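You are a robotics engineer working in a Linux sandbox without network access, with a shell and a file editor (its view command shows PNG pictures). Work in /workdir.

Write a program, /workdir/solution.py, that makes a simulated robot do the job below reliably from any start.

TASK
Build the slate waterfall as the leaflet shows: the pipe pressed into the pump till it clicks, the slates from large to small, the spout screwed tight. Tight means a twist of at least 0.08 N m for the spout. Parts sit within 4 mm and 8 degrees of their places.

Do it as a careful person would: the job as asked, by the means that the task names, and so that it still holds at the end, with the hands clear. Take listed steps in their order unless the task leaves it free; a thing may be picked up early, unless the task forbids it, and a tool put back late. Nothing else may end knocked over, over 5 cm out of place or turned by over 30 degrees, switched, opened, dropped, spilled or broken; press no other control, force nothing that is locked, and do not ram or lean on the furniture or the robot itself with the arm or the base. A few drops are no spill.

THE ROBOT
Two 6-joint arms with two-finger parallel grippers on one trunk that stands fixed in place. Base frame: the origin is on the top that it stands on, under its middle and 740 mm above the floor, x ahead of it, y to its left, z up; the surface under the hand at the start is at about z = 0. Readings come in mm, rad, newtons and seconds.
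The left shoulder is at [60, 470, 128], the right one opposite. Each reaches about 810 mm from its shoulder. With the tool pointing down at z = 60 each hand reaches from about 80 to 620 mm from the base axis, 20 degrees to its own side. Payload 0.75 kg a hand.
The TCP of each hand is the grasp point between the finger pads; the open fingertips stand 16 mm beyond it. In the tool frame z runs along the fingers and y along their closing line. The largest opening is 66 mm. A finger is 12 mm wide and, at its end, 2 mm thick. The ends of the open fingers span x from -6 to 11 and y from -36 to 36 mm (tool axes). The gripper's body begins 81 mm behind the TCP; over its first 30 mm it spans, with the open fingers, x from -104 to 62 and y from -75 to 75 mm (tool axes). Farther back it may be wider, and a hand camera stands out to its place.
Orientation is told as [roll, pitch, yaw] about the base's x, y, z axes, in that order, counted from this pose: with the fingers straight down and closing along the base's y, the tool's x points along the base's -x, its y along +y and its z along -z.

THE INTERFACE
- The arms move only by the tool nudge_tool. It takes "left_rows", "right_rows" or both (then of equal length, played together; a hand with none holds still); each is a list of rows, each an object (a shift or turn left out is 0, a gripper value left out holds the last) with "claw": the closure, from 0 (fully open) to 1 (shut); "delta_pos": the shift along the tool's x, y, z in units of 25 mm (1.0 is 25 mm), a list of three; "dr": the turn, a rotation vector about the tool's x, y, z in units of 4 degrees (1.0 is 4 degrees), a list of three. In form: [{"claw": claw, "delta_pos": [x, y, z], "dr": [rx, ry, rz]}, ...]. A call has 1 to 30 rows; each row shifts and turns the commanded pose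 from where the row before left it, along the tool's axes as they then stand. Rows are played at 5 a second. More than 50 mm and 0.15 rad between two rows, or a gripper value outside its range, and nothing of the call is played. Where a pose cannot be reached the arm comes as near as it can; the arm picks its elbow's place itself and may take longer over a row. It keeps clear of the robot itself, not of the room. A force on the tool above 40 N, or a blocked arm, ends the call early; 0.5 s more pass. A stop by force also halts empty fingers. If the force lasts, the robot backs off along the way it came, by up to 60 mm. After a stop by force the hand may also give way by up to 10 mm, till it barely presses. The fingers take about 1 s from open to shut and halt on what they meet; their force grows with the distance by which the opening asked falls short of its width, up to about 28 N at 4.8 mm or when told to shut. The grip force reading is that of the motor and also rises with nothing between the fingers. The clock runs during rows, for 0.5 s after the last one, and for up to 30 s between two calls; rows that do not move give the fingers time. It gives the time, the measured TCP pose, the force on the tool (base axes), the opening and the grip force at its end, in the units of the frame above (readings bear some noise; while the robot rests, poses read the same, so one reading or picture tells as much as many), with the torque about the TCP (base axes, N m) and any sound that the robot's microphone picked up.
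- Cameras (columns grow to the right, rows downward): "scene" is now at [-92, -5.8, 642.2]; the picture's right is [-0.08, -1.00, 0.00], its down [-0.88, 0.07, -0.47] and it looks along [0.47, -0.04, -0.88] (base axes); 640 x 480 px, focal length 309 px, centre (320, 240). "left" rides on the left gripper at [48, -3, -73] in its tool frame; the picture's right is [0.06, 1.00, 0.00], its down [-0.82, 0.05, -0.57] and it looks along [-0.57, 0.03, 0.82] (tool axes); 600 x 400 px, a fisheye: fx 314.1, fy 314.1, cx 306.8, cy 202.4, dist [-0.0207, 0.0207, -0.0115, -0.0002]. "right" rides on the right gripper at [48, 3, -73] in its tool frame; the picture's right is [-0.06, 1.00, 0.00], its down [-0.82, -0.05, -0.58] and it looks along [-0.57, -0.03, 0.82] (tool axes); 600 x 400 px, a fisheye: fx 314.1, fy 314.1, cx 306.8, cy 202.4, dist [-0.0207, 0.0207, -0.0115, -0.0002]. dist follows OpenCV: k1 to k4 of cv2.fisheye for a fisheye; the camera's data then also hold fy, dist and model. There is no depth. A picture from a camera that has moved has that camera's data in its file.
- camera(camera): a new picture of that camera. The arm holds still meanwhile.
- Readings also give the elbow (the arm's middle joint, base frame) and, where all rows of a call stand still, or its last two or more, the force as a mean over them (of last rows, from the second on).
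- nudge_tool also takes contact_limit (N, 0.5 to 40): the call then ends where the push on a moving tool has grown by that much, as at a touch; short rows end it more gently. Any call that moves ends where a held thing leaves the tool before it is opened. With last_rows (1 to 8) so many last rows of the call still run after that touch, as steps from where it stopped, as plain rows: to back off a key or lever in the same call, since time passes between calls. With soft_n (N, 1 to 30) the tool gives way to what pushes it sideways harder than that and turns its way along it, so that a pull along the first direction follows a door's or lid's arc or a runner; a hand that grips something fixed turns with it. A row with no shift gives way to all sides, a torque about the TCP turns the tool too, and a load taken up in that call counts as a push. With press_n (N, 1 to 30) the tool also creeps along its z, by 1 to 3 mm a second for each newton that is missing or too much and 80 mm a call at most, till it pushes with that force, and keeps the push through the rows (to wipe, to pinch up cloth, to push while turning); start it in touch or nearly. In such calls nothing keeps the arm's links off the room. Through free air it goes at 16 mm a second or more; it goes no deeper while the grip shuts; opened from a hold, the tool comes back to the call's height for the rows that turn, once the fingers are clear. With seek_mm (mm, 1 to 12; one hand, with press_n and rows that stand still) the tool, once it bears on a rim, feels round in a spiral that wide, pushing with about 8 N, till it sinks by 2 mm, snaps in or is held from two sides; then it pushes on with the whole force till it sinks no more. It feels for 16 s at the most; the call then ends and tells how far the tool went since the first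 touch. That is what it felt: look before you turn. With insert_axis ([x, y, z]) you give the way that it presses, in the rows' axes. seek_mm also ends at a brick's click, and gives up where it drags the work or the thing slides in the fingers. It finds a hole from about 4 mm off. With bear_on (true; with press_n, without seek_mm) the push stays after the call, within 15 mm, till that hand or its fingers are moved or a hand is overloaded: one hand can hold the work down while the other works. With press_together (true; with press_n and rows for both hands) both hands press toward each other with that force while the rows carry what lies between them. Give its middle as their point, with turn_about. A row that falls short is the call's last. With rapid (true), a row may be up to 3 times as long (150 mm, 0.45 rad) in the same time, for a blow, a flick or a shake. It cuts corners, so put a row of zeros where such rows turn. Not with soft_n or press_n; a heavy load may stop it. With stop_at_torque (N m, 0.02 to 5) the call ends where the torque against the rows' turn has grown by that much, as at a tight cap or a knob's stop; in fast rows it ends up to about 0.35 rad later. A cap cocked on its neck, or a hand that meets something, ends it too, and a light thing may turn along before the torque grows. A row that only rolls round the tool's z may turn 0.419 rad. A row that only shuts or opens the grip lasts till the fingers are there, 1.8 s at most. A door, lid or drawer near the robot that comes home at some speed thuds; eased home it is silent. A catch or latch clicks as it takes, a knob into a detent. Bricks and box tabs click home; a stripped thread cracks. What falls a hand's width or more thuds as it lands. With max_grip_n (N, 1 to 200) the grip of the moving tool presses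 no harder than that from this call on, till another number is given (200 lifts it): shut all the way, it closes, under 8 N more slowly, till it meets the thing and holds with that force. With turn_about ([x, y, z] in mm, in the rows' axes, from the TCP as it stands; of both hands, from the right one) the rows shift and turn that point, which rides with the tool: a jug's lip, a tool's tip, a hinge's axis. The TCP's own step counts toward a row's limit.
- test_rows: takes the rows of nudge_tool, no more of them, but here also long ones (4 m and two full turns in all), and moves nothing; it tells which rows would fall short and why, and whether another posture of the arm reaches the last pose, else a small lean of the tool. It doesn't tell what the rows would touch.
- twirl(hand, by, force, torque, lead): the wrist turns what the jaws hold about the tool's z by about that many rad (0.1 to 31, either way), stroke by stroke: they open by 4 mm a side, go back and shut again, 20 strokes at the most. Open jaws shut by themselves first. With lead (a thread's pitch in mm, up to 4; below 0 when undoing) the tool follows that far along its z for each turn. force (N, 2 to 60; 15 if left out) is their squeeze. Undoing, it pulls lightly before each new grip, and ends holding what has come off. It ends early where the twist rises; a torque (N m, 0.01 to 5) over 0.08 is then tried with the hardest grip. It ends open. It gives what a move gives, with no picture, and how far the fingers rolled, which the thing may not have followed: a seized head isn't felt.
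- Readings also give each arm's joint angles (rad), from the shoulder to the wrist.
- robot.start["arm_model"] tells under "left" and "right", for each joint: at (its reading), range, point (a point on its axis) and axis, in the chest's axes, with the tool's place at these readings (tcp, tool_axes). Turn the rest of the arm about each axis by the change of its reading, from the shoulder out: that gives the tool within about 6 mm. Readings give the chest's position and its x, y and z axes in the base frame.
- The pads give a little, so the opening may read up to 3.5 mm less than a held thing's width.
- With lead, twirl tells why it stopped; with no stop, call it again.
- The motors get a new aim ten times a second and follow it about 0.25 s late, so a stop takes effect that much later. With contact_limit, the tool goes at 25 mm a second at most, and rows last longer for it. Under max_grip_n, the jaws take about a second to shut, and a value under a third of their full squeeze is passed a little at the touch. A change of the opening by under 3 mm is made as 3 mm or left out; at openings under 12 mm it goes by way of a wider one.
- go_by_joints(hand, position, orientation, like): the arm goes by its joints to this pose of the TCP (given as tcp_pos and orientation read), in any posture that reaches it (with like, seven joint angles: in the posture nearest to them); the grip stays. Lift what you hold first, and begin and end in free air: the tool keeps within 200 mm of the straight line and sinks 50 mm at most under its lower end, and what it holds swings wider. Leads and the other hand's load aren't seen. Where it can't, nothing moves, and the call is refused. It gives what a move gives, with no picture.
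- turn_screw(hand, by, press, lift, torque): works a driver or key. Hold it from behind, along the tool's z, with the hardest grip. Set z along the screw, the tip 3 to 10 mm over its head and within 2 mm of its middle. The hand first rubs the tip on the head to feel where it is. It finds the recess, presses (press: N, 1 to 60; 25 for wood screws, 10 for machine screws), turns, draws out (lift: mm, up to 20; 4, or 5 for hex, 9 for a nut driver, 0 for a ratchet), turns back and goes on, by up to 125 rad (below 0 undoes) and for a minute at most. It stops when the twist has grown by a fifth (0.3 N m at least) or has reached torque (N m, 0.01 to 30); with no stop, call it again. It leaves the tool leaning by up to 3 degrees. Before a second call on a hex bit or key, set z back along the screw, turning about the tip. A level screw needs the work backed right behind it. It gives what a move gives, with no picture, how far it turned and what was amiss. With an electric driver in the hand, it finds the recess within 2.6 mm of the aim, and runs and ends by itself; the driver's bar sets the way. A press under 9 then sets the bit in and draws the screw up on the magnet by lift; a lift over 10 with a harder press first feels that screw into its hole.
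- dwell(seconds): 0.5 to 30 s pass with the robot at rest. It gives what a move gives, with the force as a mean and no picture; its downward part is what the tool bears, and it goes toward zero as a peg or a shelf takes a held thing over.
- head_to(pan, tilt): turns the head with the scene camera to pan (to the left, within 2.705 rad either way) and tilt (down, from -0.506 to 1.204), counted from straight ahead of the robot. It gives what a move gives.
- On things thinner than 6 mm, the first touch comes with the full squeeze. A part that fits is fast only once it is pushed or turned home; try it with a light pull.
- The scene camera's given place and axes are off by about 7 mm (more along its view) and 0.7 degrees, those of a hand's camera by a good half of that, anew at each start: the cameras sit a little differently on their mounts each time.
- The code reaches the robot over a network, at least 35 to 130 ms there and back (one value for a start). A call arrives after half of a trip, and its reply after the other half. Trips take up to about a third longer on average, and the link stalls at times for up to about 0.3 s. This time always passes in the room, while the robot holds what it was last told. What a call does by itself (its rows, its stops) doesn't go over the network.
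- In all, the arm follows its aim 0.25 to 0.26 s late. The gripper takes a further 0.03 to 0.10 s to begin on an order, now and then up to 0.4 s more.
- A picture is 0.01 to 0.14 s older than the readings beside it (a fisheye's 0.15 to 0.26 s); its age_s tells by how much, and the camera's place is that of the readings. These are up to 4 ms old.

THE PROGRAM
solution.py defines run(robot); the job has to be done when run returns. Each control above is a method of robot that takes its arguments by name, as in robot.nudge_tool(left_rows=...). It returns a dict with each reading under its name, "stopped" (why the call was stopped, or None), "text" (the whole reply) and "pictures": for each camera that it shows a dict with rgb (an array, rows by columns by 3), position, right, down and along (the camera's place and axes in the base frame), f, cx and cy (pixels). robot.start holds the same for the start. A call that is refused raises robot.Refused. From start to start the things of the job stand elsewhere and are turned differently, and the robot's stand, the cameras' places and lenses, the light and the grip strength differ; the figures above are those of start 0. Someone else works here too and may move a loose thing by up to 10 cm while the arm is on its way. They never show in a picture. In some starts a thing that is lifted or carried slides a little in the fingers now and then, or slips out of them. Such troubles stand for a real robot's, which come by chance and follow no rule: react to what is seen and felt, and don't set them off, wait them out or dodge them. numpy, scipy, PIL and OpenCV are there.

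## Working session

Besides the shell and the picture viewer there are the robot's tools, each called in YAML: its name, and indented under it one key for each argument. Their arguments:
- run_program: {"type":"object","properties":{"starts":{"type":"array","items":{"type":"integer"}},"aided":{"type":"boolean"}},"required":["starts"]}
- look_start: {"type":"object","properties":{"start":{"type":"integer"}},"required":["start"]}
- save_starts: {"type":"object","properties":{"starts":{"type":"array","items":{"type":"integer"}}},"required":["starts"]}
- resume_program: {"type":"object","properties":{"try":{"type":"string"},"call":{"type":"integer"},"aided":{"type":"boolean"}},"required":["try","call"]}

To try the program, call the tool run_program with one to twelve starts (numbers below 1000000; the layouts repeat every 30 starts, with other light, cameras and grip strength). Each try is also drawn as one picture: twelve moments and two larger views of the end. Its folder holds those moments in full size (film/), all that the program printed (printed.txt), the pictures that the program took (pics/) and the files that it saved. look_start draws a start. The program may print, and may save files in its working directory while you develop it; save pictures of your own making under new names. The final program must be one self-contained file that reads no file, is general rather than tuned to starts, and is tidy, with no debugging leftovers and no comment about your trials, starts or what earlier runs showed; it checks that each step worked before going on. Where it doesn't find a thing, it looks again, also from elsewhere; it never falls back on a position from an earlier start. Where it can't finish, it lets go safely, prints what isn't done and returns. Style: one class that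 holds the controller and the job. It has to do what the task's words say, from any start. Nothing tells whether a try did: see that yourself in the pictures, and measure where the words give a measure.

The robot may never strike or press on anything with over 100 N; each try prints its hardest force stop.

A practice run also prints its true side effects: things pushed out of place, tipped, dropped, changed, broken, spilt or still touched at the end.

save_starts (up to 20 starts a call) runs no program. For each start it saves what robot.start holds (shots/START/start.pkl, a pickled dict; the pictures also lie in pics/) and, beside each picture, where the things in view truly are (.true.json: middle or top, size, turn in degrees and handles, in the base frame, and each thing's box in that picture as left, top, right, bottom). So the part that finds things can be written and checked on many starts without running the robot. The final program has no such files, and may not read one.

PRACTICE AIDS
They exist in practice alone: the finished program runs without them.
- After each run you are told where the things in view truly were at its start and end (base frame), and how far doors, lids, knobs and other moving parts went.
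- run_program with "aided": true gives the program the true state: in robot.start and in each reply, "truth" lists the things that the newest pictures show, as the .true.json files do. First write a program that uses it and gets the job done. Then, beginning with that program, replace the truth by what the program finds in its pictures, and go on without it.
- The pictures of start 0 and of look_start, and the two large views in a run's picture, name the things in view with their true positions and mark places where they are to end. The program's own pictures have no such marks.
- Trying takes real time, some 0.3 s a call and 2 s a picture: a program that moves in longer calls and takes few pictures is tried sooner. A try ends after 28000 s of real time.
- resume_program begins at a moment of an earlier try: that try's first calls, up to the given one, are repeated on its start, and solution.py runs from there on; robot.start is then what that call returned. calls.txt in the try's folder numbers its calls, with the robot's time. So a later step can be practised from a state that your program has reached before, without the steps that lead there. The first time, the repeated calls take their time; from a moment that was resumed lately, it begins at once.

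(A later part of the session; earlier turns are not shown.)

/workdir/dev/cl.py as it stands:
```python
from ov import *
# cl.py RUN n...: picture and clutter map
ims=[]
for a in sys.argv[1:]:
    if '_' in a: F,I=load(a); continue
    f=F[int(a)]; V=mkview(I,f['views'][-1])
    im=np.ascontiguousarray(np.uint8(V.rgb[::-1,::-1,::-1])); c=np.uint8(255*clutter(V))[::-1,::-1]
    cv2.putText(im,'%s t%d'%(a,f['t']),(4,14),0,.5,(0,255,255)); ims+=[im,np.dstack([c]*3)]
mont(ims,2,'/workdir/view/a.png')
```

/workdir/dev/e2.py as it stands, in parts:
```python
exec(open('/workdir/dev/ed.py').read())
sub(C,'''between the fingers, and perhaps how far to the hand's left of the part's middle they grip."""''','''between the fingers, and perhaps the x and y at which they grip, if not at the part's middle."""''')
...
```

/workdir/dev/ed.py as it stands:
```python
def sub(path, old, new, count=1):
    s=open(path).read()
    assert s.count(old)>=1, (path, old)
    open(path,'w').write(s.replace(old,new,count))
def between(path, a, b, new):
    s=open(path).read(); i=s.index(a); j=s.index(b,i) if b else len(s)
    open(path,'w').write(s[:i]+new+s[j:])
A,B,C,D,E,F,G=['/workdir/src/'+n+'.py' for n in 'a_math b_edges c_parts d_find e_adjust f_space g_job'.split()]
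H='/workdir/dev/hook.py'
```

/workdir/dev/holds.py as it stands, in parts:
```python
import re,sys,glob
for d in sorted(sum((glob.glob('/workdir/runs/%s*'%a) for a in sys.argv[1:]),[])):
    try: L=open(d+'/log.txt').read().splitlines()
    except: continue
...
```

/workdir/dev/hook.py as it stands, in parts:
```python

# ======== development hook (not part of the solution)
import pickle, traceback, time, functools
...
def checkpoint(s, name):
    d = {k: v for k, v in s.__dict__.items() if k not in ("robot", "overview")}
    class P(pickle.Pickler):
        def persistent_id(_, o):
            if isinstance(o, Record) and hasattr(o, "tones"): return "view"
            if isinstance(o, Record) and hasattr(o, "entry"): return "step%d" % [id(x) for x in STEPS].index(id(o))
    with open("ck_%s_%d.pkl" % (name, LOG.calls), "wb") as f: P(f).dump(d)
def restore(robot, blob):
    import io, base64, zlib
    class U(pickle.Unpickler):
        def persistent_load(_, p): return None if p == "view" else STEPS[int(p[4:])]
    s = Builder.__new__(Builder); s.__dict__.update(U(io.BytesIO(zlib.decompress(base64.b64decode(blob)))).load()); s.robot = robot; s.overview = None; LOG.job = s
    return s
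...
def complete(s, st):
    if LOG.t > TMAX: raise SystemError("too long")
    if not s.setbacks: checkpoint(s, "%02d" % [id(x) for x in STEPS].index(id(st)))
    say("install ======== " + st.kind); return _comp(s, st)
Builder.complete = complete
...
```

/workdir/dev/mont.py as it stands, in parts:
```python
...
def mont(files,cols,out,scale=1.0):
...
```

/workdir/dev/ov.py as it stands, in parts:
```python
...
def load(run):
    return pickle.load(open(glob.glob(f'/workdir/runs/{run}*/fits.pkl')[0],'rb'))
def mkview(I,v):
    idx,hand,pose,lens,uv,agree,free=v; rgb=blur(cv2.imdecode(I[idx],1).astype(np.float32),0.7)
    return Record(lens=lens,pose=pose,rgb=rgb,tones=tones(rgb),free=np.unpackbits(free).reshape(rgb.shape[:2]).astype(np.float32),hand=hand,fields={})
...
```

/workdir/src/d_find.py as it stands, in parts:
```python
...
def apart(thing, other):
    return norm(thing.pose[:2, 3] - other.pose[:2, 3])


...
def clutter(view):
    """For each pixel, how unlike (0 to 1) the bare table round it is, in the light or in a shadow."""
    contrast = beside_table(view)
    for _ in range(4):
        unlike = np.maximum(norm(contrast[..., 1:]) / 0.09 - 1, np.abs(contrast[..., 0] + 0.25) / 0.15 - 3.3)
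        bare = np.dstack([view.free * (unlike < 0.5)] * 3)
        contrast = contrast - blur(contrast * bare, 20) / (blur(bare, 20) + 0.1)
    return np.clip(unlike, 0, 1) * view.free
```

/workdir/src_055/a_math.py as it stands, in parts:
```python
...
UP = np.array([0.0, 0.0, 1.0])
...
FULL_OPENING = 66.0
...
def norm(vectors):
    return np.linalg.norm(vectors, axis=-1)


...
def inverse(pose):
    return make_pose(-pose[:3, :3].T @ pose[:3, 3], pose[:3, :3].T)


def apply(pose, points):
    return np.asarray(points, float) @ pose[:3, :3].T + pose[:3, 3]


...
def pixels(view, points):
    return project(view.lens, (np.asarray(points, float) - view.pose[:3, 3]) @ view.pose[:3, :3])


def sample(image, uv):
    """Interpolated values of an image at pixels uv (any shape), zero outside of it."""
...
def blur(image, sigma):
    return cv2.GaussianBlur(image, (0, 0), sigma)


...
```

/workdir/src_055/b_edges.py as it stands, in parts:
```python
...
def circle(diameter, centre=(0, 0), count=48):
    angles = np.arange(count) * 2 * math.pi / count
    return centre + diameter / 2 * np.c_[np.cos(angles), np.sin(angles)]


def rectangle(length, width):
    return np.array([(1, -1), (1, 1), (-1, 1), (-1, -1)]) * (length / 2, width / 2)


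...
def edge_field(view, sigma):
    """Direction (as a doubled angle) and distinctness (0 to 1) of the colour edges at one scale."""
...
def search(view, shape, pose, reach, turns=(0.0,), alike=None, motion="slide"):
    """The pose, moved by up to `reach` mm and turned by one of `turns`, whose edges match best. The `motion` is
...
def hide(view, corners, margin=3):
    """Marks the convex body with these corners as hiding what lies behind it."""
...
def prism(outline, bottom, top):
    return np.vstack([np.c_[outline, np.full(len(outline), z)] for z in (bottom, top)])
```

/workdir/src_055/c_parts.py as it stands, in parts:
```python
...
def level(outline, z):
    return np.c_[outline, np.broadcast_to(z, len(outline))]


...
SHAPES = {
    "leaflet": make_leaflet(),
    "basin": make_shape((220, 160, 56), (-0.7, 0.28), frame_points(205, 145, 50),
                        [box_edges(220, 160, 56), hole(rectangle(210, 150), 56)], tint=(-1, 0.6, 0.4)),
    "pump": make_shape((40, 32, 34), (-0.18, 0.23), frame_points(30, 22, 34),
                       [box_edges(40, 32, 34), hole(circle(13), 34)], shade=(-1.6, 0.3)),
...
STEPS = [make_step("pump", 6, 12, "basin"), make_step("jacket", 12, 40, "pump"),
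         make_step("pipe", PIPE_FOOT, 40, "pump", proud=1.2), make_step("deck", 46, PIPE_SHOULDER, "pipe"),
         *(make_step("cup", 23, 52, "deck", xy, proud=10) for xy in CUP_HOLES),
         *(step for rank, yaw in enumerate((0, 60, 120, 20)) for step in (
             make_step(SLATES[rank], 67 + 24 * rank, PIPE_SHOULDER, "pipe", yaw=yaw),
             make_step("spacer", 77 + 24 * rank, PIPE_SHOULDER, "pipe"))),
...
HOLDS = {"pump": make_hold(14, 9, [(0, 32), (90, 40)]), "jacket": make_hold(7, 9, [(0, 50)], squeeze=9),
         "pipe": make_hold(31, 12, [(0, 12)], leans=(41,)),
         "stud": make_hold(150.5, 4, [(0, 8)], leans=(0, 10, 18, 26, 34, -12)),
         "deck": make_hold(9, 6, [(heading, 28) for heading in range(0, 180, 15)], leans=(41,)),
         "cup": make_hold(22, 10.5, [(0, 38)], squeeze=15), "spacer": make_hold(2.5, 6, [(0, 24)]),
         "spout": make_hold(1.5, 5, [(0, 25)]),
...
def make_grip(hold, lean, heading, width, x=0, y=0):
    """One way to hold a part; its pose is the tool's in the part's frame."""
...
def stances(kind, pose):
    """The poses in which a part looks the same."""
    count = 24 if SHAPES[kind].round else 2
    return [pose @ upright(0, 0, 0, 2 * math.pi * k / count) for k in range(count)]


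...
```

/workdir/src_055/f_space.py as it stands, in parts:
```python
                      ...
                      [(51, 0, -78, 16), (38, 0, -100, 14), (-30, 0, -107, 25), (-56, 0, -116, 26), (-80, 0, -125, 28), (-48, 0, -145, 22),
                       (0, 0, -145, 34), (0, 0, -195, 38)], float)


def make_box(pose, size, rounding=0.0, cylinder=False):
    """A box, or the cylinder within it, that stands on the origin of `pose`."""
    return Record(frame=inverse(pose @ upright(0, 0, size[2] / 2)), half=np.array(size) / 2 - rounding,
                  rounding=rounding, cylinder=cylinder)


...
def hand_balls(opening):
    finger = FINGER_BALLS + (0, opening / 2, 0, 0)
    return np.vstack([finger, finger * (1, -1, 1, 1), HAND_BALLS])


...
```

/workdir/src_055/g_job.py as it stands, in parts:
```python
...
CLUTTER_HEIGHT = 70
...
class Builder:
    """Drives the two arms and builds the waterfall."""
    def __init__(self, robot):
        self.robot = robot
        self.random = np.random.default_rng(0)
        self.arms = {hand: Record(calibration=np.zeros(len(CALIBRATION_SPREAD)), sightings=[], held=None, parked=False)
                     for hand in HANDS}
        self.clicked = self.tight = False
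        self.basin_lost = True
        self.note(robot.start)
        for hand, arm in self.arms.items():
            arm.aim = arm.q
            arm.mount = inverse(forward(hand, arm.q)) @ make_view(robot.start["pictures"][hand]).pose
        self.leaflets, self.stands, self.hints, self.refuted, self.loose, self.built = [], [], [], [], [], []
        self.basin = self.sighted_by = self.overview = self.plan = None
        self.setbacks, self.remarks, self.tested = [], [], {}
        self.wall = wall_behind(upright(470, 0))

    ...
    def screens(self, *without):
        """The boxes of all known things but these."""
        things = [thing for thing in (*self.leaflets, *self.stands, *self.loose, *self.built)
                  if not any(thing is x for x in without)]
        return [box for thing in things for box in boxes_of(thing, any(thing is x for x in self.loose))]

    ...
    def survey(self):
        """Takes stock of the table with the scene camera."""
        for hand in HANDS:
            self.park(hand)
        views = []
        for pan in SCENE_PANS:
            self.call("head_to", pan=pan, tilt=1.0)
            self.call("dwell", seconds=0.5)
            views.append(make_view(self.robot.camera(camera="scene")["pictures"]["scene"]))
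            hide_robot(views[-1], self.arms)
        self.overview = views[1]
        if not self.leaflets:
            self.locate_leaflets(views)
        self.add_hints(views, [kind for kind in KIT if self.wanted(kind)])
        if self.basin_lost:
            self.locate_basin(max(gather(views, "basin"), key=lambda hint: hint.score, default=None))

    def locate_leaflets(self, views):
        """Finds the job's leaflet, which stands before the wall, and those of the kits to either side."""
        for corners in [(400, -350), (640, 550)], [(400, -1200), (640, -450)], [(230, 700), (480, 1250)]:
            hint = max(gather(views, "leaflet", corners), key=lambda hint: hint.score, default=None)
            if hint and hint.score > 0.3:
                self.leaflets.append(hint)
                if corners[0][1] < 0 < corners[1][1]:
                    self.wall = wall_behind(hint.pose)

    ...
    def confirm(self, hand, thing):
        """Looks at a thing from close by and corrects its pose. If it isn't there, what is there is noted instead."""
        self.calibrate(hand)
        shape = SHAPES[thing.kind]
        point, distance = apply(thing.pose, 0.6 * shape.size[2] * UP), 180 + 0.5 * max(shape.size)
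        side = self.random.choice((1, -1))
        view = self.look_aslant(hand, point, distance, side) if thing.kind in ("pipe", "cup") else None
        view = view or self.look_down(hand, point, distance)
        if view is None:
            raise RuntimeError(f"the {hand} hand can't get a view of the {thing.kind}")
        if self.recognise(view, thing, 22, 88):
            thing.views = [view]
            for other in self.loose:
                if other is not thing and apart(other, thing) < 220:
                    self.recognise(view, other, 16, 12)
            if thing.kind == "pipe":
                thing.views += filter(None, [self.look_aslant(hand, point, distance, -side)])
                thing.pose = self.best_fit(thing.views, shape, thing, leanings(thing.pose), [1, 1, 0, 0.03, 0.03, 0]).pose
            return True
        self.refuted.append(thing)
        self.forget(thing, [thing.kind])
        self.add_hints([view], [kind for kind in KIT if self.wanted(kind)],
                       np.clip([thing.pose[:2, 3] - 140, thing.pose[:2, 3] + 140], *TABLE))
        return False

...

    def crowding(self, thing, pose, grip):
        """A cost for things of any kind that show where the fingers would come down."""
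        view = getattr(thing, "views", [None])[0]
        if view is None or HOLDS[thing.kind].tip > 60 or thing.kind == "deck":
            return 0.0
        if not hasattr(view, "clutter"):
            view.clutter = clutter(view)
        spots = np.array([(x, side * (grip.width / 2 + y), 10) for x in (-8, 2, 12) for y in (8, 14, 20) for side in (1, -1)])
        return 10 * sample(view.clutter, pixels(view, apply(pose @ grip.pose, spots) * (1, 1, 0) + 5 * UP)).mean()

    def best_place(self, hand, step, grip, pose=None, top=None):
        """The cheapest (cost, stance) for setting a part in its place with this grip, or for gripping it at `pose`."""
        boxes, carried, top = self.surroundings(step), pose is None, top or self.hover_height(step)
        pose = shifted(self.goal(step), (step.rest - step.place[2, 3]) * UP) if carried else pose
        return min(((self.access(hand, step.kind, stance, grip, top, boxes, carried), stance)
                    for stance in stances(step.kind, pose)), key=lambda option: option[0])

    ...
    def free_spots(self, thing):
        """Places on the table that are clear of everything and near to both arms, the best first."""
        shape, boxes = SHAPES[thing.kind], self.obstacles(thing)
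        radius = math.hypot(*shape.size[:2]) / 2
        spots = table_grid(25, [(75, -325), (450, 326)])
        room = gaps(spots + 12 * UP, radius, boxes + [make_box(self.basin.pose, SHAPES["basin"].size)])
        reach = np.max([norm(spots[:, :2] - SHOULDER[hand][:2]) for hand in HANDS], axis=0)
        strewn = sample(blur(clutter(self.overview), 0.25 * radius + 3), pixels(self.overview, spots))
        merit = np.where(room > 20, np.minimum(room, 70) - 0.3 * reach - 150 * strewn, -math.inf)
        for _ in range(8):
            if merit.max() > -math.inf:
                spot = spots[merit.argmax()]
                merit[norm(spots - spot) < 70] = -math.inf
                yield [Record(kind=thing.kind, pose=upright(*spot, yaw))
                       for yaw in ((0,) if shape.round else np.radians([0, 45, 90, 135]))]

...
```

View /workdir/view/a.png

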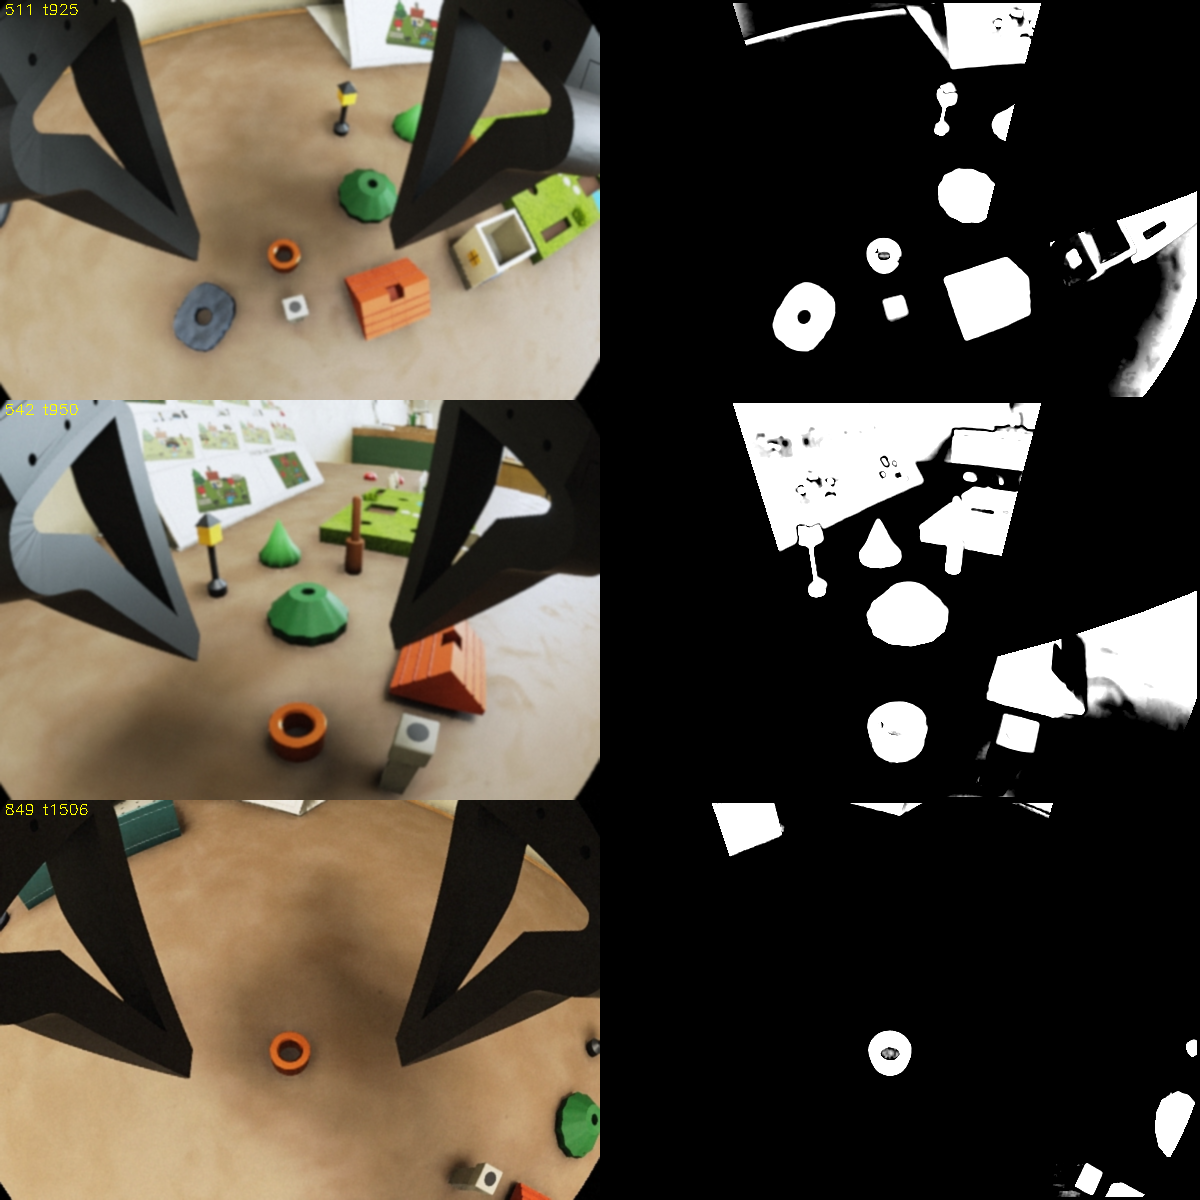

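```bash
cd /workdir; cat > /tmp/e.py <<'E'
exec(open('/workdir/dev/ed.py').read())
sub(D,'''    return np.clip(unlike, 0, 1) * view.free
''','''    return np.clip(np.maximum(unlike, 5 * norm(edge_field(view, 1.0)) - 2.5), 0, 1) * view.free
''')
between(G,'    def crowding(self','    def best_place(','''    def crowding(self, thing, pose, grip):
        """A cost for unknown things that show where the hand would come down; close views count the most."""
        balls = hand_balls(min(grip.width + 16, FULL_OPENING))
        points = (apply(pose @ grip.pose, balls[:, :3])[:, None] + (balls[:, 3, None, None] + 3) * UNDERSIDE).reshape(-1, 3)
        points = points[points[:, 2] < CLUTTER_HEIGHT]
        strange, shown = np.zeros(len(points)), 0.05
        for view in (*getattr(thing, "views", ()), *self.overviews):
            uv = pixels(view, points)
            weight = sample(view.free, uv) * (1 if view.hand else 0.1)
            strange, shown = strange + weight * sample(view.strangers, uv), shown + weight
        return 1.5 * np.sort(strange / shown * np.minimum(1, (CLUTTER_HEIGHT - points[:, 2]) / 30))[-6:].sum()

''')
sub(G,'''    def locate_leaflets(self, views):''','''    def mark_strangers(self, view):
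        """Notes for each pixel whether it shows, or lies next to, something that isn't known."""
        unexplained = Record(lens=view.lens, pose=view.pose, free=clutter(view))
        for box in (*self.screens(), make_box(self.basin.pose, SHAPES["basin"].size)):
            corners = prism(circle(2.1, count=8) if box.cylinder else rectangle(2, 2), -1, 1) * (box.half + box.rounding)
            hide(unexplained, apply(inverse(box.frame), corners), 5 if view.hand else 3)
        view.strangers = cv2.dilate(blur(unexplained.free, 1), np.ones((9, 9) if view.hand else (5, 5)))

    def locate_leaflets(self, views):''')
sub(G,'''        self.overview = views[1]
''','')
sub(G,'''key=lambda hint: hint.score, default=None))

    def mark_strangers''','''key=lambda hint: hint.score, default=None))
        self.overviews = views
        for view in views:
            self.mark_strangers(view)

    def mark_strangers''')
sub(G,'''        self.basin = self.sighted_by = self.overview = self.plan = None
        self.setbacks, self.remarks, self.tested = [], [], {}''','''        self.basin = self.sighted_by = self.plan = None
        self.overviews, self.setbacks, self.remarks, self.tested = [], [], [], {}''')
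sub(G,'''[1, 1, 0, 0.03, 0.03, 0]).pose
            return True''','''[1, 1, 0, 0.03, 0.03, 0]).pose
            for view in thing.views:
                self.mark_strangers(view)
            return True''')
sub(G,'''        strewn = sample(blur(clutter(self.overview), 0.25 * radius + 3), pixels(self.overview, spots))
''','''        strewn = sum(sample(blur(view.strangers, 0.25 * radius + 3), pixels(view, spots)) for view in self.overviews) / 3
''')
sub(F,'''def make_box(''','''UNDERSIDE = np.vstack([level(circle(2, count=8), 0), level(circle(1.4, count=4), -0.7), -UP])


def make_box(''')
s=open(F).read().replace('''(0, 0, -195, 38)], float)


UNDERSIDE''','''(0, 0, -195, 38)], float)
UNDERSIDE'''); open(F,'w').write(s)
sub(H,'''if k not in ("robot", "overview")}''','''if k not in ("robot", "overviews")}''')
sub(H,'s.overview = None','s.overviews = []')
E
python3 /tmp/e.py; grep -n "edge_field(" src/*.py; cd dev; python3 cl.py 055_start162 511 542 055_start159 849; grep -n "\.views" ../src/*.py
```

```text
src/b_edges.py:82:def edge_field(view, sigma):
src/b_edges.py:116:        field, best = edge_field(view, sigma), (-2.0, pose)
src/d_find.py:117:    return np.clip(np.maximum(unlike, 5 * norm(edge_field(view, 1.0)) - 2.5), 0, 1) * view.free
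../src/g_job.py:412:            thing.views = [view]
../src/g_job.py:417:                thing.views += filter(None, [self.look_aslant(hand, point, distance, -side)])
../src/g_job.py:418:                thing.pose = self.best_fit(thing.views, shape, thing, leanings(thing.pose), [1, 1, 0, 0.03, 0.03, 0]).pose
../src/g_job.py:419:            for view in thing.views:
../src/g_job.py:535:        thing.seen, thing.views = result.support > 0.45, views
../src/g_job.py:717:        joint = self.best_fit([*thing.views, view], shape, thing, starts, spread)
../src/g_job.py:1072:            if thing.views[0].hand != plan.hand and not self.confirm(plan.hand, thing):
```

View /workdir/view/a.png

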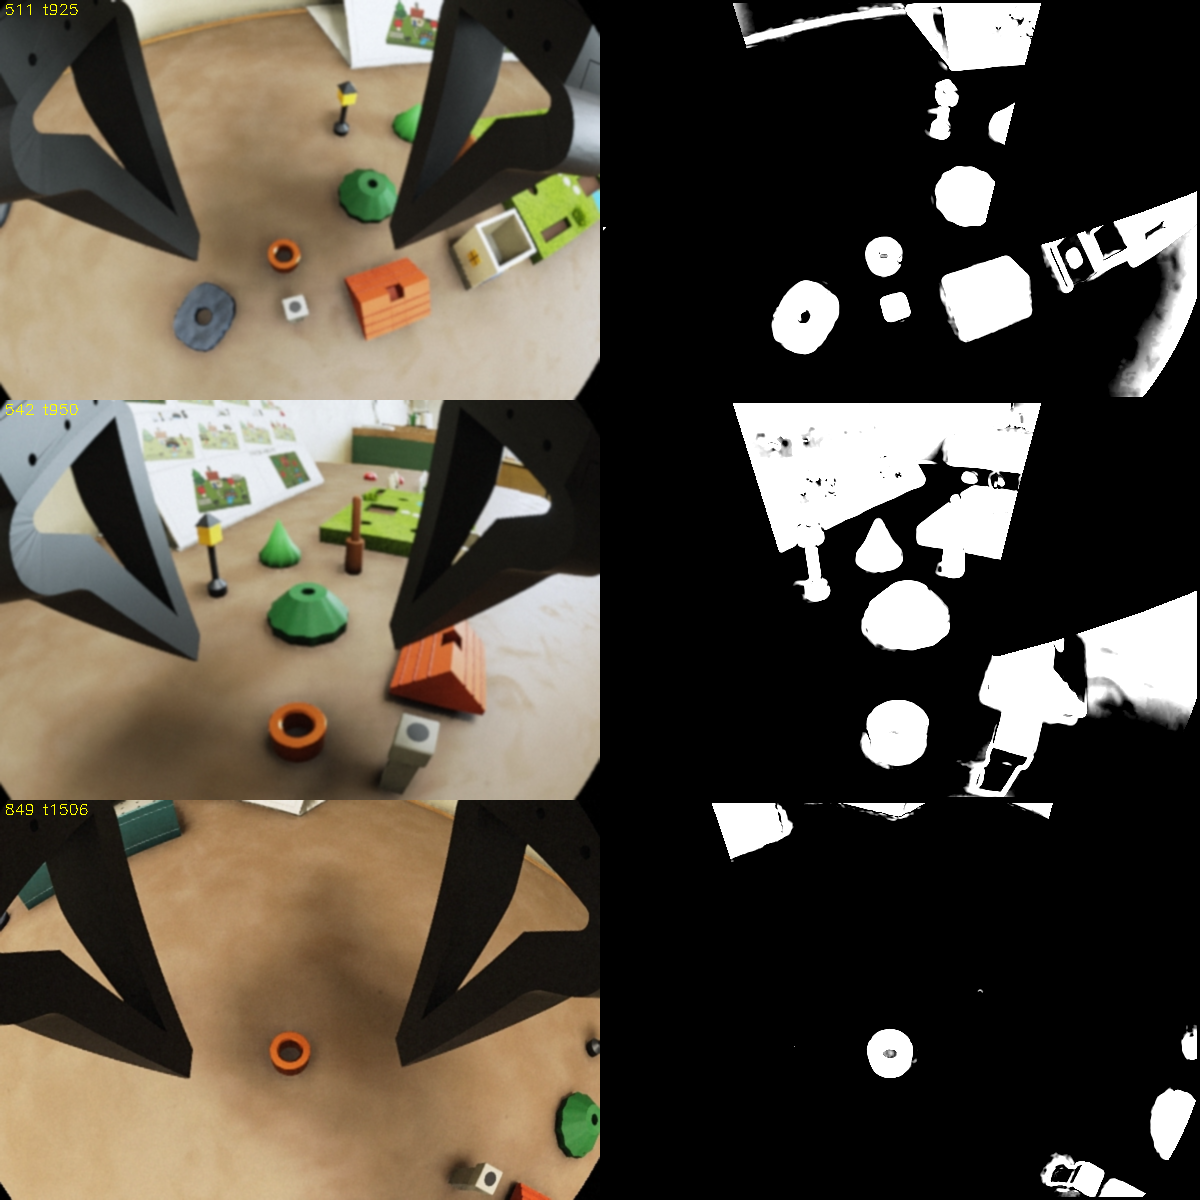

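```bash
cd /workdir/dev; cat > crowd.py <<'E'
from ov import *
import io,re,lib,sys
sys.modules['solution']=lib
def rest(path):
    class U(pickle.Unpickler):
        def persistent_load(_, p): return None if p == "view" else STEPS[int(p[4:])]
    s=Builder.__new__(Builder); s.__dict__.update(U(open(path,'rb')).load()); s.overviews=[]; return s
for run in sys.argv[1:]:
    F,I=load(run); d=glob.glob('/workdir/runs/%s*'%run)[0]; k=-1; prev=None; print(run)
    for l in open(d+'/log.txt'):
        if 'install ==' in l:
            name=l.split('= ')[-1].strip()
            if k<0 or (STEPS[k].kind!=name or name=='cup' and k==4 and prev=='review'): k+=1
        if 'review' in l: prev='review'
        elif 'install' not in l: prev=None
        m=re.search(r'confirm -> True (\w+) ([a-z ]+) \((\S+) (\S+) .*#(\d+)',l)
        if m and k>=0:
            s=rest(glob.glob(d+'/ck_%02d_*'%k)[0]); n=int(m[5]); xy=np.array([float(m[3]),float(m[4])])
            f=[f for f in F[:n+1] if f['kind']==m[2] and norm(f['pose'][:2,3]-xy)<1][-1]
            t=Record(kind=m[2],pose=f['pose'],views=[mkview(I,v) for v in f['views']])
            s.loose=[x for x in s.loose if not(x.kind==t.kind and apart(x,t)<25)]+[t]
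            for v in t.views: s.mark_strangers(v)
            hold=HOLDS[t.kind]
            c=[[s.crowding(t,p,make_grip(hold,le,*hold.ways[0])) for p in stances(t.kind,t.pose)] for le in (24,41)]
            if np.max(c)>0.3: print(l[:5],t.kind,xy,'#',F.index(f) if 0 else n,*[''.join('%d'%round(x) for x in r) for r in c])
E
python3 crowd.py 055_start162 055_start159 055_start160 055_start161 055_start165 055_start151
```

```text
055_start162
 169  pump [482.1 368.2] # 101 01 03
 240  jacket [180.9 255.1] # 126 99 99
 419  deck [364.1 211.6] # 227 00 10
 516  cup [ 415.9 -315.6] # 272 776211111377764220000147 777321221477764430100036
 597  cup [ 168.9 -310.8] # 335 000000000000000000000000 002330000000000000000000
 746  spacer [ 364.1 -425.6] # 411 111220000001111110100000 111350000001111111000001
 835  large slate [128.9  20.5] # 450 33 33
 926  spacer [ 308.8 -525.4] # 513 235889863445410027988432 789999888887300014899877
1016  middle slate [450.3 -74.3] # 576 01 06
1081  spacer [ 510.3 -375.3] # 614 010000000000000000000000 000000000000000000000010
1210  spacer [ 513.2 -267.5] # 687 000000000000000000000000 000000000000000000000000
1269  smallest slate [ 277.7 -455.1] # 723 20 40
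1336  spout [ 421.4 -385.9] # 758 011110000000111110000000 111110000000111110000000
055_start159
 124  pump [318.7 293.8] # 66 12 22
 188  jacket [196.  349.4] # 86 42 46
 272  pipe [222.9 422.4] # 130 000000000000000000000000 100000000000000000000121
 526  cup [ 482.9 -293.8] # 274 999998500013799999860001 999988300146889999850003
 608  cup [132.2 -48.2] # 340 552000000024555110000045 551000000123555232100045
 638  cup [130.4 -47.5] # 371 995000068999974100005889 995001068999987520014889
 717  largest slate [ 304.3 -199.4] # 414 01 24
 748  largest slate [ 303.7 -200.7] # 426 00 13
 792  largest slate [125.1 -97.3] # 437 32 23
 811  largest slate [123.1 -97.1] # 442 00 00
 898  spacer [ 294.7 -298.2] # 487 002100000000000000000001 114201000000000000000043
 996  large slate [ 427.2 -374.8] # 553 22 22
1069  spacer [ 378.6 -126.5] # 589 322122210111136423321254 421122211011125758536665
1146  middle slate [ 108.9 -269.6] # 627 33 23
1222  spacer [ 232.2 -120.6] # 664 112221000010111222100001 111221000111112122000001
1293  small slate [ 613.6 -291.3] # 699 99 99
1343  small slate [157.1 -89.4] # 752 33 33
1448  spacer [ 223.4 -336. ] # 817 100000001122100000112221 100002211122100001112221
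1507  spacer [ 224.2 -338.6] # 849 222100000011122200000001 222103201001122200000001
1598  smallest slate [121.   71.5] # 884 20 41
1683  spout [ 192.8 -244.8] # 945 211000000011111100000111 111000000011112000001111
055_start160
 113  pump [469.4  37.5] # 59 00 11
 174  jacket [196.6 267.4] # 101 00 01
 253  pipe [195.  369.2] # 144 000000000000000000000000 000000000000000000000111
 367  deck [338.4 243.9] # 206 21 52
 396  deck [361.1 239.9] # 211 10 40
 564  cup [ 516.4 -424.2] # 288 998300117999998520000799 999513438999988522001599
 652  cup [ 163.7 -130.7] # 352 000000000000000000000000 000013000000000000000000
 786  spacer [ 478.4 -115.7] # 434 999720000058999998434799 999400000048899999757999
 860  large slate [ 448.7 -511.6] # 474 54 54
1080  spacer [474.9 -67.6] # 585 221000000000000000000012 454100000000000000001125
1278  smallest slate [ 227.1 -455.9] # 694 51 82
055_start161
 122  pump [276.8 280.7] # 61 98 98
 180  jacket [152.8  51.3] # 78 22 23
 255  pipe [154.2 325.9] # 116 000000000000000000000000 000000000000000000011110
 518  cup [ 447.4 -328.4] # 270 899989872014789999980005 999999986326789999981036
 621  cup [128.1 -96.7] # 315 000000000000000000000000 000000001452000000000000
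 647  cup [ 130.1 -101.4] # 344 888866312347788854220015 888876514678888864323112
 850  cup [ 45.5 -97. ] # 381 000111000000000021111000 531211110001111011111145
 983  cup [ 74.4 147.4] # 428 001232200000000012222100 133333100000010124554220
1077  largest slate [ 291.2 -194.3] # 494 00 00
1212  spacer [451.3 181.8] # 570 764234588887766565448888 776665488887868887478888
1313  large slate [415.8 -74.2] # 634 32 32
1448  spacer [ 510.  -317.5] # 681 000000000000000000000000 000000000000000000000000
1529  middle slate [267.3 -80.2] # 764 11 11
1595  spacer [ 494.3 -166.9] # 801 610000000147888522256888 000000100025888976778896
1659  small slate [ 394.5 -421. ] # 838 22 42
1762  spacer [ 222.4 -362.9] # 881 013343320012420000000000 136767885356510000000000
1834  smallest slate [  70.4 -293.4] # 916 55 75
1977  spout [ 464.6 -250.3] # 989 000000000000000000100000 000000000000000000000000
055_start165
 119  pump [265.4 510. ] # 62 01 02
 205  jacket [171.2 722.1] # 81 12 17
 394  deck [408.8 515.6] # 182 00 10
 539  cup [ 242.2 -105.7] # 262 017888820000014888884000 018888830001436788883000
 560  cup [ 245.7 -111.2] # 269 000158888620011104888830 000158888664331004888830
 622  cup [201.5  48.5] # 310 566510000036665420000003 566620000026665441100002
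 756  spacer [261.5  33.9] # 386 542222687766544232278877 542222687766553331487876
 829  large slate [122.3 318.9] # 422 03 08
 903  spacer [95.3 32.5] # 458 447888888775543226888886 788888888766353213889877
 973  middle slate [388.1  15.6] # 517 44 45
1037  spacer [ 75.7 170.9] # 552 731123677887542100377888 731245677887562210577888
1165  small slate [175.5  -1. ] # 597 10 11
1238  spacer [ 568.4 -168.1] # 633 111111100013332111110011 111111101137877511110001
1295  spacer [151.1  -3.1] # 640 777754221102777763111015 777654412003777773211015
1369  smallest slate [560.3 -68.6] # 675 55 57
1430  smallest slate [151.9  -5.7] # 686 22 22
1504  spout [ 308.6 -201.5] # 743 211268762100111101036755 444898997221111101015899
1520  spout [ 312.  -204.7] # 744 688999887688876217899875 999999999999862102899999
055_start151
 120  pump [445.4 320.6] # 61 99 99
 180  jacket [195.2 347.6] # 80 37 57
 254  pipe [237.6 490.2] # 119 000000000000000000000000 110000000000000000000000
 564  cup [ 504.3 -262.6] # 286 999976000013799997610123 999975000157899997601324
 642  cup [355.9 -36.9] # 353 000122100000011220000000 200012220000112310000001
 669  cup [357.7 -35.3] # 386 010007999973000100599995 131007999987531022699996
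 734  largest slate [106.8 144.6] # 422 33 53
 819  spacer [ 331.  -279.9] # 459 002011200000000000000000 202137880000010000000002
 908  large slate [ 553.5 -122. ] # 522 01 01
 953  large slate [149.7 -24.2] # 531 00 00
 979  large slate [152.1 -26.3] # 560 55 46
1058  spacer [282.7 -31.5] # 597 100000000000111000000001 100000000000011000000001
1076  spacer [285.4 -30.4] # 600 765401688888766321188888 765410688888766521288888
1156  middle slate [  35.6 -151.8] # 635 11 11
1176  middle slate [  40.4 -155.9] # 636 10 00
1243  spacer [462.4 150.3] # 673 665688888878887888887766 665688888888888888888666
1360  small slate [150.  -23.6] # 716 05 08
1378  small slate [151.9 -25.3] # 717 00 03
1535  spacer [107.4  36.7] # 758 643556888877643201688887 767887888877664320688888
1597  smallest slate [456.4  97.1] # 838 25 48
1663  spout [453.  -63.5] # 873 000000000001111012010100 000000000000212255513000
1680  spout [455.4 -60.1] # 874 550000566665554320256665 530000466655544213366666
```

```bash
cd /workdir/dev; python3 - <<'E'
s=open('crowd.py').read()
s=s.replace("for run in sys.argv[1:]:","ims=[]; SHOW=[a for a in sys.argv[1:] if '#' in a]\nfor run in [a for a in sys.argv[1:] if '#' not in a]:")
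s=s.replace("            if np.max(c)>0.3:","""            if '%s#%d'%(run[-3:],n) in SHOW:
                v=t.views[0]; im=np.uint8(v.rgb[::-1,::-1,::-1]*(0.5+0.5*v.free[::-1,::-1,None])).copy(); im[...,2]=np.maximum(im[...,2],255*v.strangers[::-1,::-1]*(np.indices((400,600)).sum(0)%2)); cv2.putText(im,'%s %d'%(run,n),(4,14),0,.5,(0,255,255)); ims.append(im)
            if np.max(c)>0.3 and not SHOW:""")
s+="if ims: mont(ims,3,'/workdir/view/a.png')\n"
open('crowd.py','w').write(s)
E
python3 crowd.py 055_start162 055_start161 055_start165 055_start151 162#126 162#272 161#61 161#570 165#386 165#744 151#61 151#673 151#600
```

```text
055_start162
055_start161
055_start165
055_start151
```

View /workdir/view/a.png

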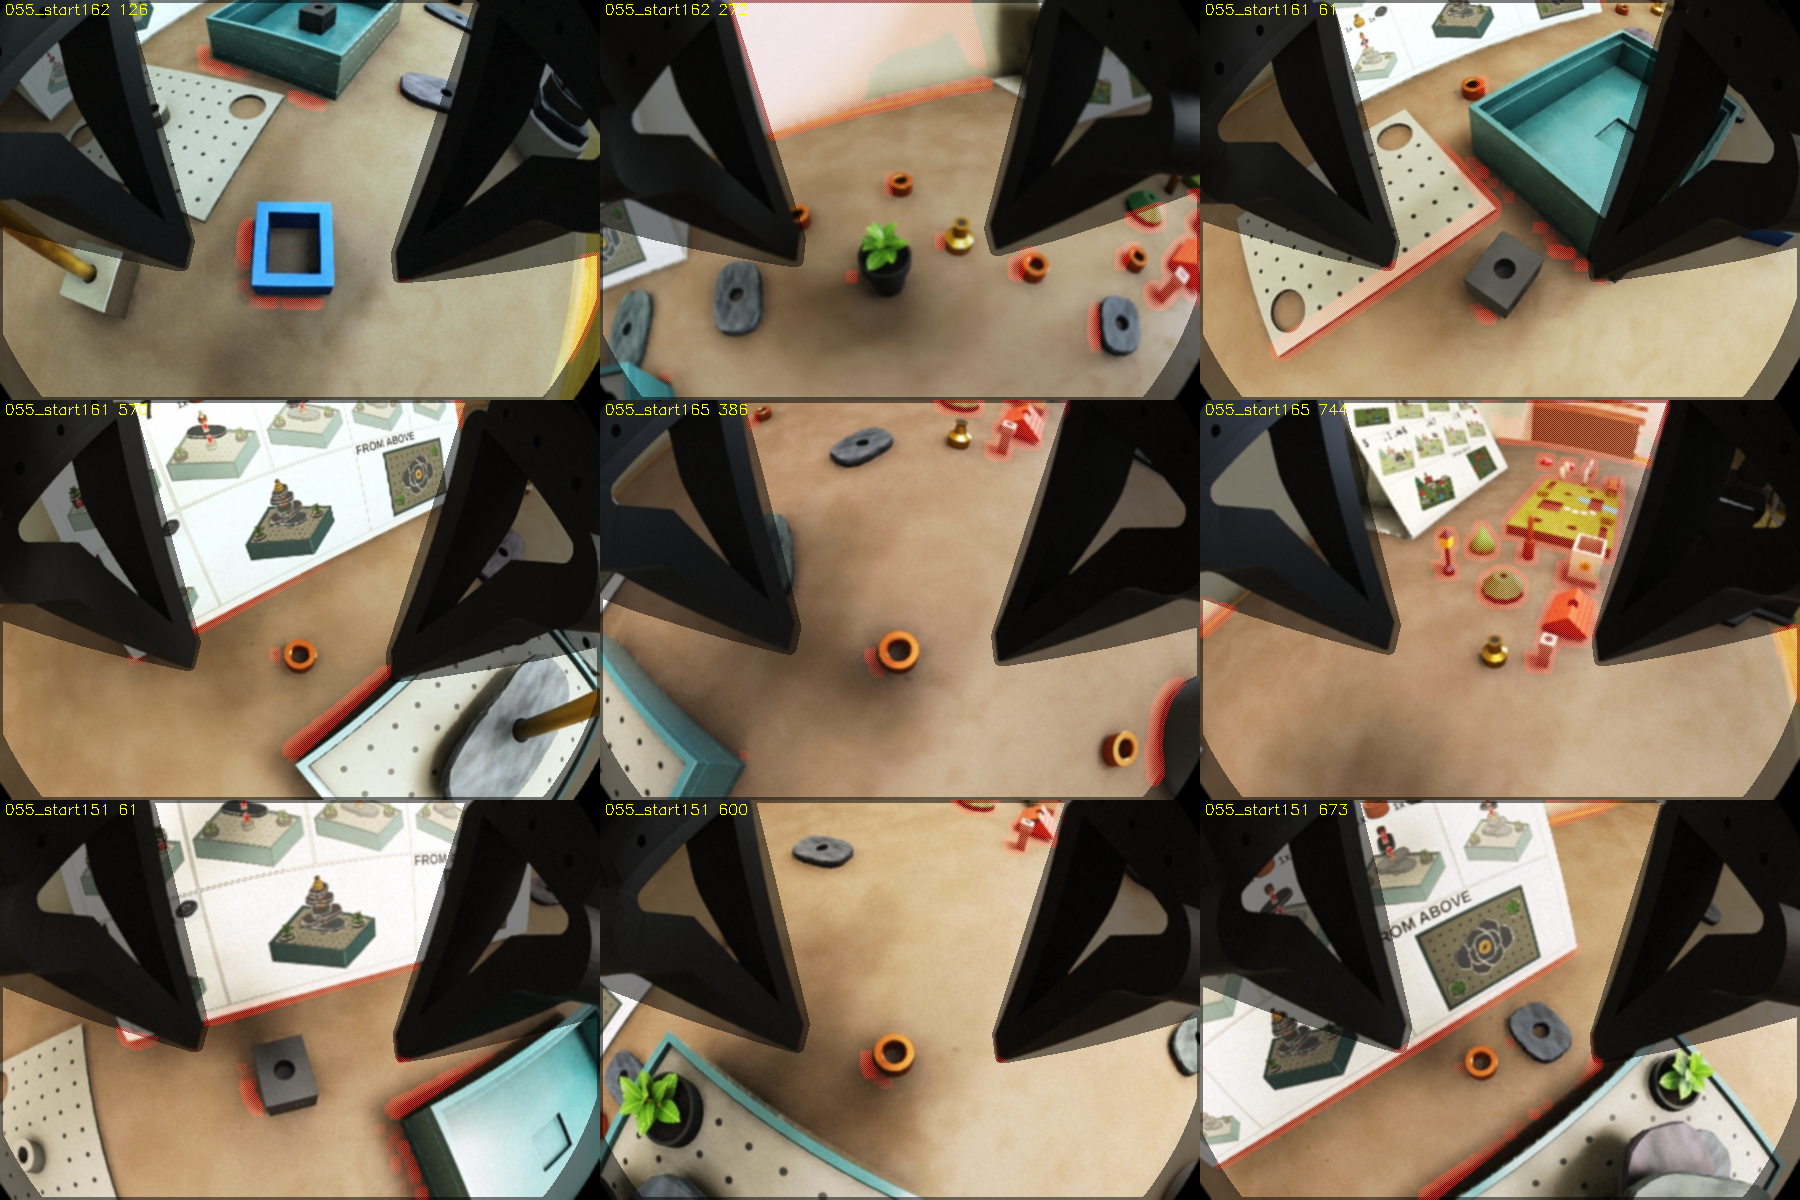

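```bash
cd /workdir; cat > /tmp/e.py <<'E'
exec(open('/workdir/dev/ed.py').read())
between(G,'            corners = prism(circle(2.1','    def locate_leaflets','''            half = 1.08 * (box.half + box.rounding) + (10, 10, 1)
            hide(unexplained, apply(inverse(box.frame), prism(circle(2, count=12) if box.cylinder else rectangle(2, 2), -1, 1) * half))
        speck = np.ones((5, 5) if view.hand else (1, 1))
        solid = cv2.erode(cv2.morphologyEx(unexplained.free, cv2.MORPH_CLOSE, speck), speck)
        view.strangers = cv2.dilate(solid, np.ones((13, 13) if view.hand else (5, 5)))

''')
E
python3 /tmp/e.py; cd dev; python3 crowd.py 055_start162 055_start159 055_start160 055_start161 055_start165 055_start151
```

```text
055_start162
 597  cup [ 168.9 -310.8] # 335 000000000000000000000000 002330000000000000000000
 746  spacer [ 364.1 -425.6] # 411 000000000000000000000000 000000000000000000000000
 835  large slate [128.9  20.5] # 450 00 00
 926  spacer [ 308.8 -525.4] # 513 236899963445420027998432 889999988887300003999977
1269  smallest slate [ 277.7 -455.1] # 723 20 40
055_start159
 188  jacket [196.  349.4] # 86 01 06
 272  pipe [222.9 422.4] # 130 000000000000000000000000 100000000000000000000121
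 608  cup [132.2 -48.2] # 340 000000000000000000000000 220000000000000000000001
 638  cup [130.4 -47.5] # 371 000000000000000000000000 000000000000000000000120
 717  largest slate [ 304.3 -199.4] # 414 00 01
 748  largest slate [ 303.7 -200.7] # 426 00 01
 792  largest slate [125.1 -97.3] # 437 10 00
 898  spacer [ 294.7 -298.2] # 487 001100000000000000000000 114101000000000000000001
1293  small slate [ 613.6 -291.3] # 699 99 99
1448  spacer [ 223.4 -336. ] # 817 000000000000000000000000 000002100000000000000000
1507  spacer [ 224.2 -338.6] # 849 000000000000000000000000 000003200000000000000000
1598  smallest slate [121.   71.5] # 884 20 40
055_start160
 253  pipe [195.  369.2] # 144 000000000000000000000000 000000000000000000000111
 564  cup [ 516.4 -424.2] # 288 000000000000000000000000 000100000011100000001000
 652  cup [ 163.7 -130.7] # 352 000000000000000000000000 000002000000000000000000
 786  spacer [ 478.4 -115.7] # 434 999310000004899654311049 998100000003699875210389
 860  large slate [ 448.7 -511.6] # 474 00 20
1278  smallest slate [ 227.1 -455.9] # 694 50 80
055_start161
 180  jacket [152.8  51.3] # 78 00 00
 255  pipe [154.2 325.9] # 116 000000000000000000000000 000000000000000000011110
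 621  cup [128.1 -96.7] # 315 000000000000000000000000 000000001452000000000000
 647  cup [ 130.1 -101.4] # 344 888531001346886100000004 788755314678885000000001
 850  cup [ 45.5 -97. ] # 381 000000000000000000000000 531100000000000000011245
 983  cup [ 74.4 147.4] # 428 000000100000000000011100 110112000000000014432210
1448  spacer [ 510.  -317.5] # 681 000000000000000000000000 000000000000100000000000
1659  small slate [ 394.5 -421. ] # 838 10 30
1762  spacer [ 222.4 -362.9] # 881 013443320012420000000000 026767886356510000000000
1834  smallest slate [  70.4 -293.4] # 916 20 60
055_start165
 205  jacket [171.2 722.1] # 81 02 06
 539  cup [ 242.2 -105.7] # 262 000000000000000000000000 000000010000000000000000
 560  cup [ 245.7 -111.2] # 269 000121000000011100000000 000123452002221000000000
 829  large slate [122.3 318.9] # 422 03 08
 903  spacer [95.3 32.5] # 458 337888764000000016888754 678887751000000002798866
1037  spacer [ 75.7 170.9] # 552 000011000000000000000000 000134300000000000000001
1238  spacer [ 568.4 -168.1] # 633 000000000013332100000000 000000000137887511000000
1295  spacer [151.1  -3.1] # 640 000000000000000100000000 000000000000001571000000
1369  smallest slate [560.3 -68.6] # 675 02 07
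1430  smallest slate [151.9  -5.7] # 686 00 00
1504  spout [ 308.6 -201.5] # 743 100268861000000000027755 444899987110000000006899
1520  spout [ 312.  -204.7] # 744 789999997788876117999885 999999999999861001999999
055_start151
 254  pipe [237.6 490.2] # 119 000000000000000000000000 110000000000000000000000
 734  largest slate [106.8 144.6] # 422 10 50
 819  spacer [ 331.  -279.9] # 459 001011200000000000000000 101137880000000000000002
 979  large slate [152.1 -26.3] # 560 01 05
1156  middle slate [  35.6 -151.8] # 635 00 10
1360  small slate [150.  -23.6] # 716 05 08
1378  small slate [151.9 -25.3] # 717 00 03
1535  spacer [107.4  36.7] # 758 123556630000110001556542 557897500000111100268886
```

```bash
cd /workdir/dev; python3 crowd.py 055_start159 055_start160 055_start161 055_start165 055_start151 159#699 160#434 161#344 165#458 165#633 165#743 151#758 165#422 161#916
```

```text
055_start159
055_start160
055_start161
055_start165
055_start151
```

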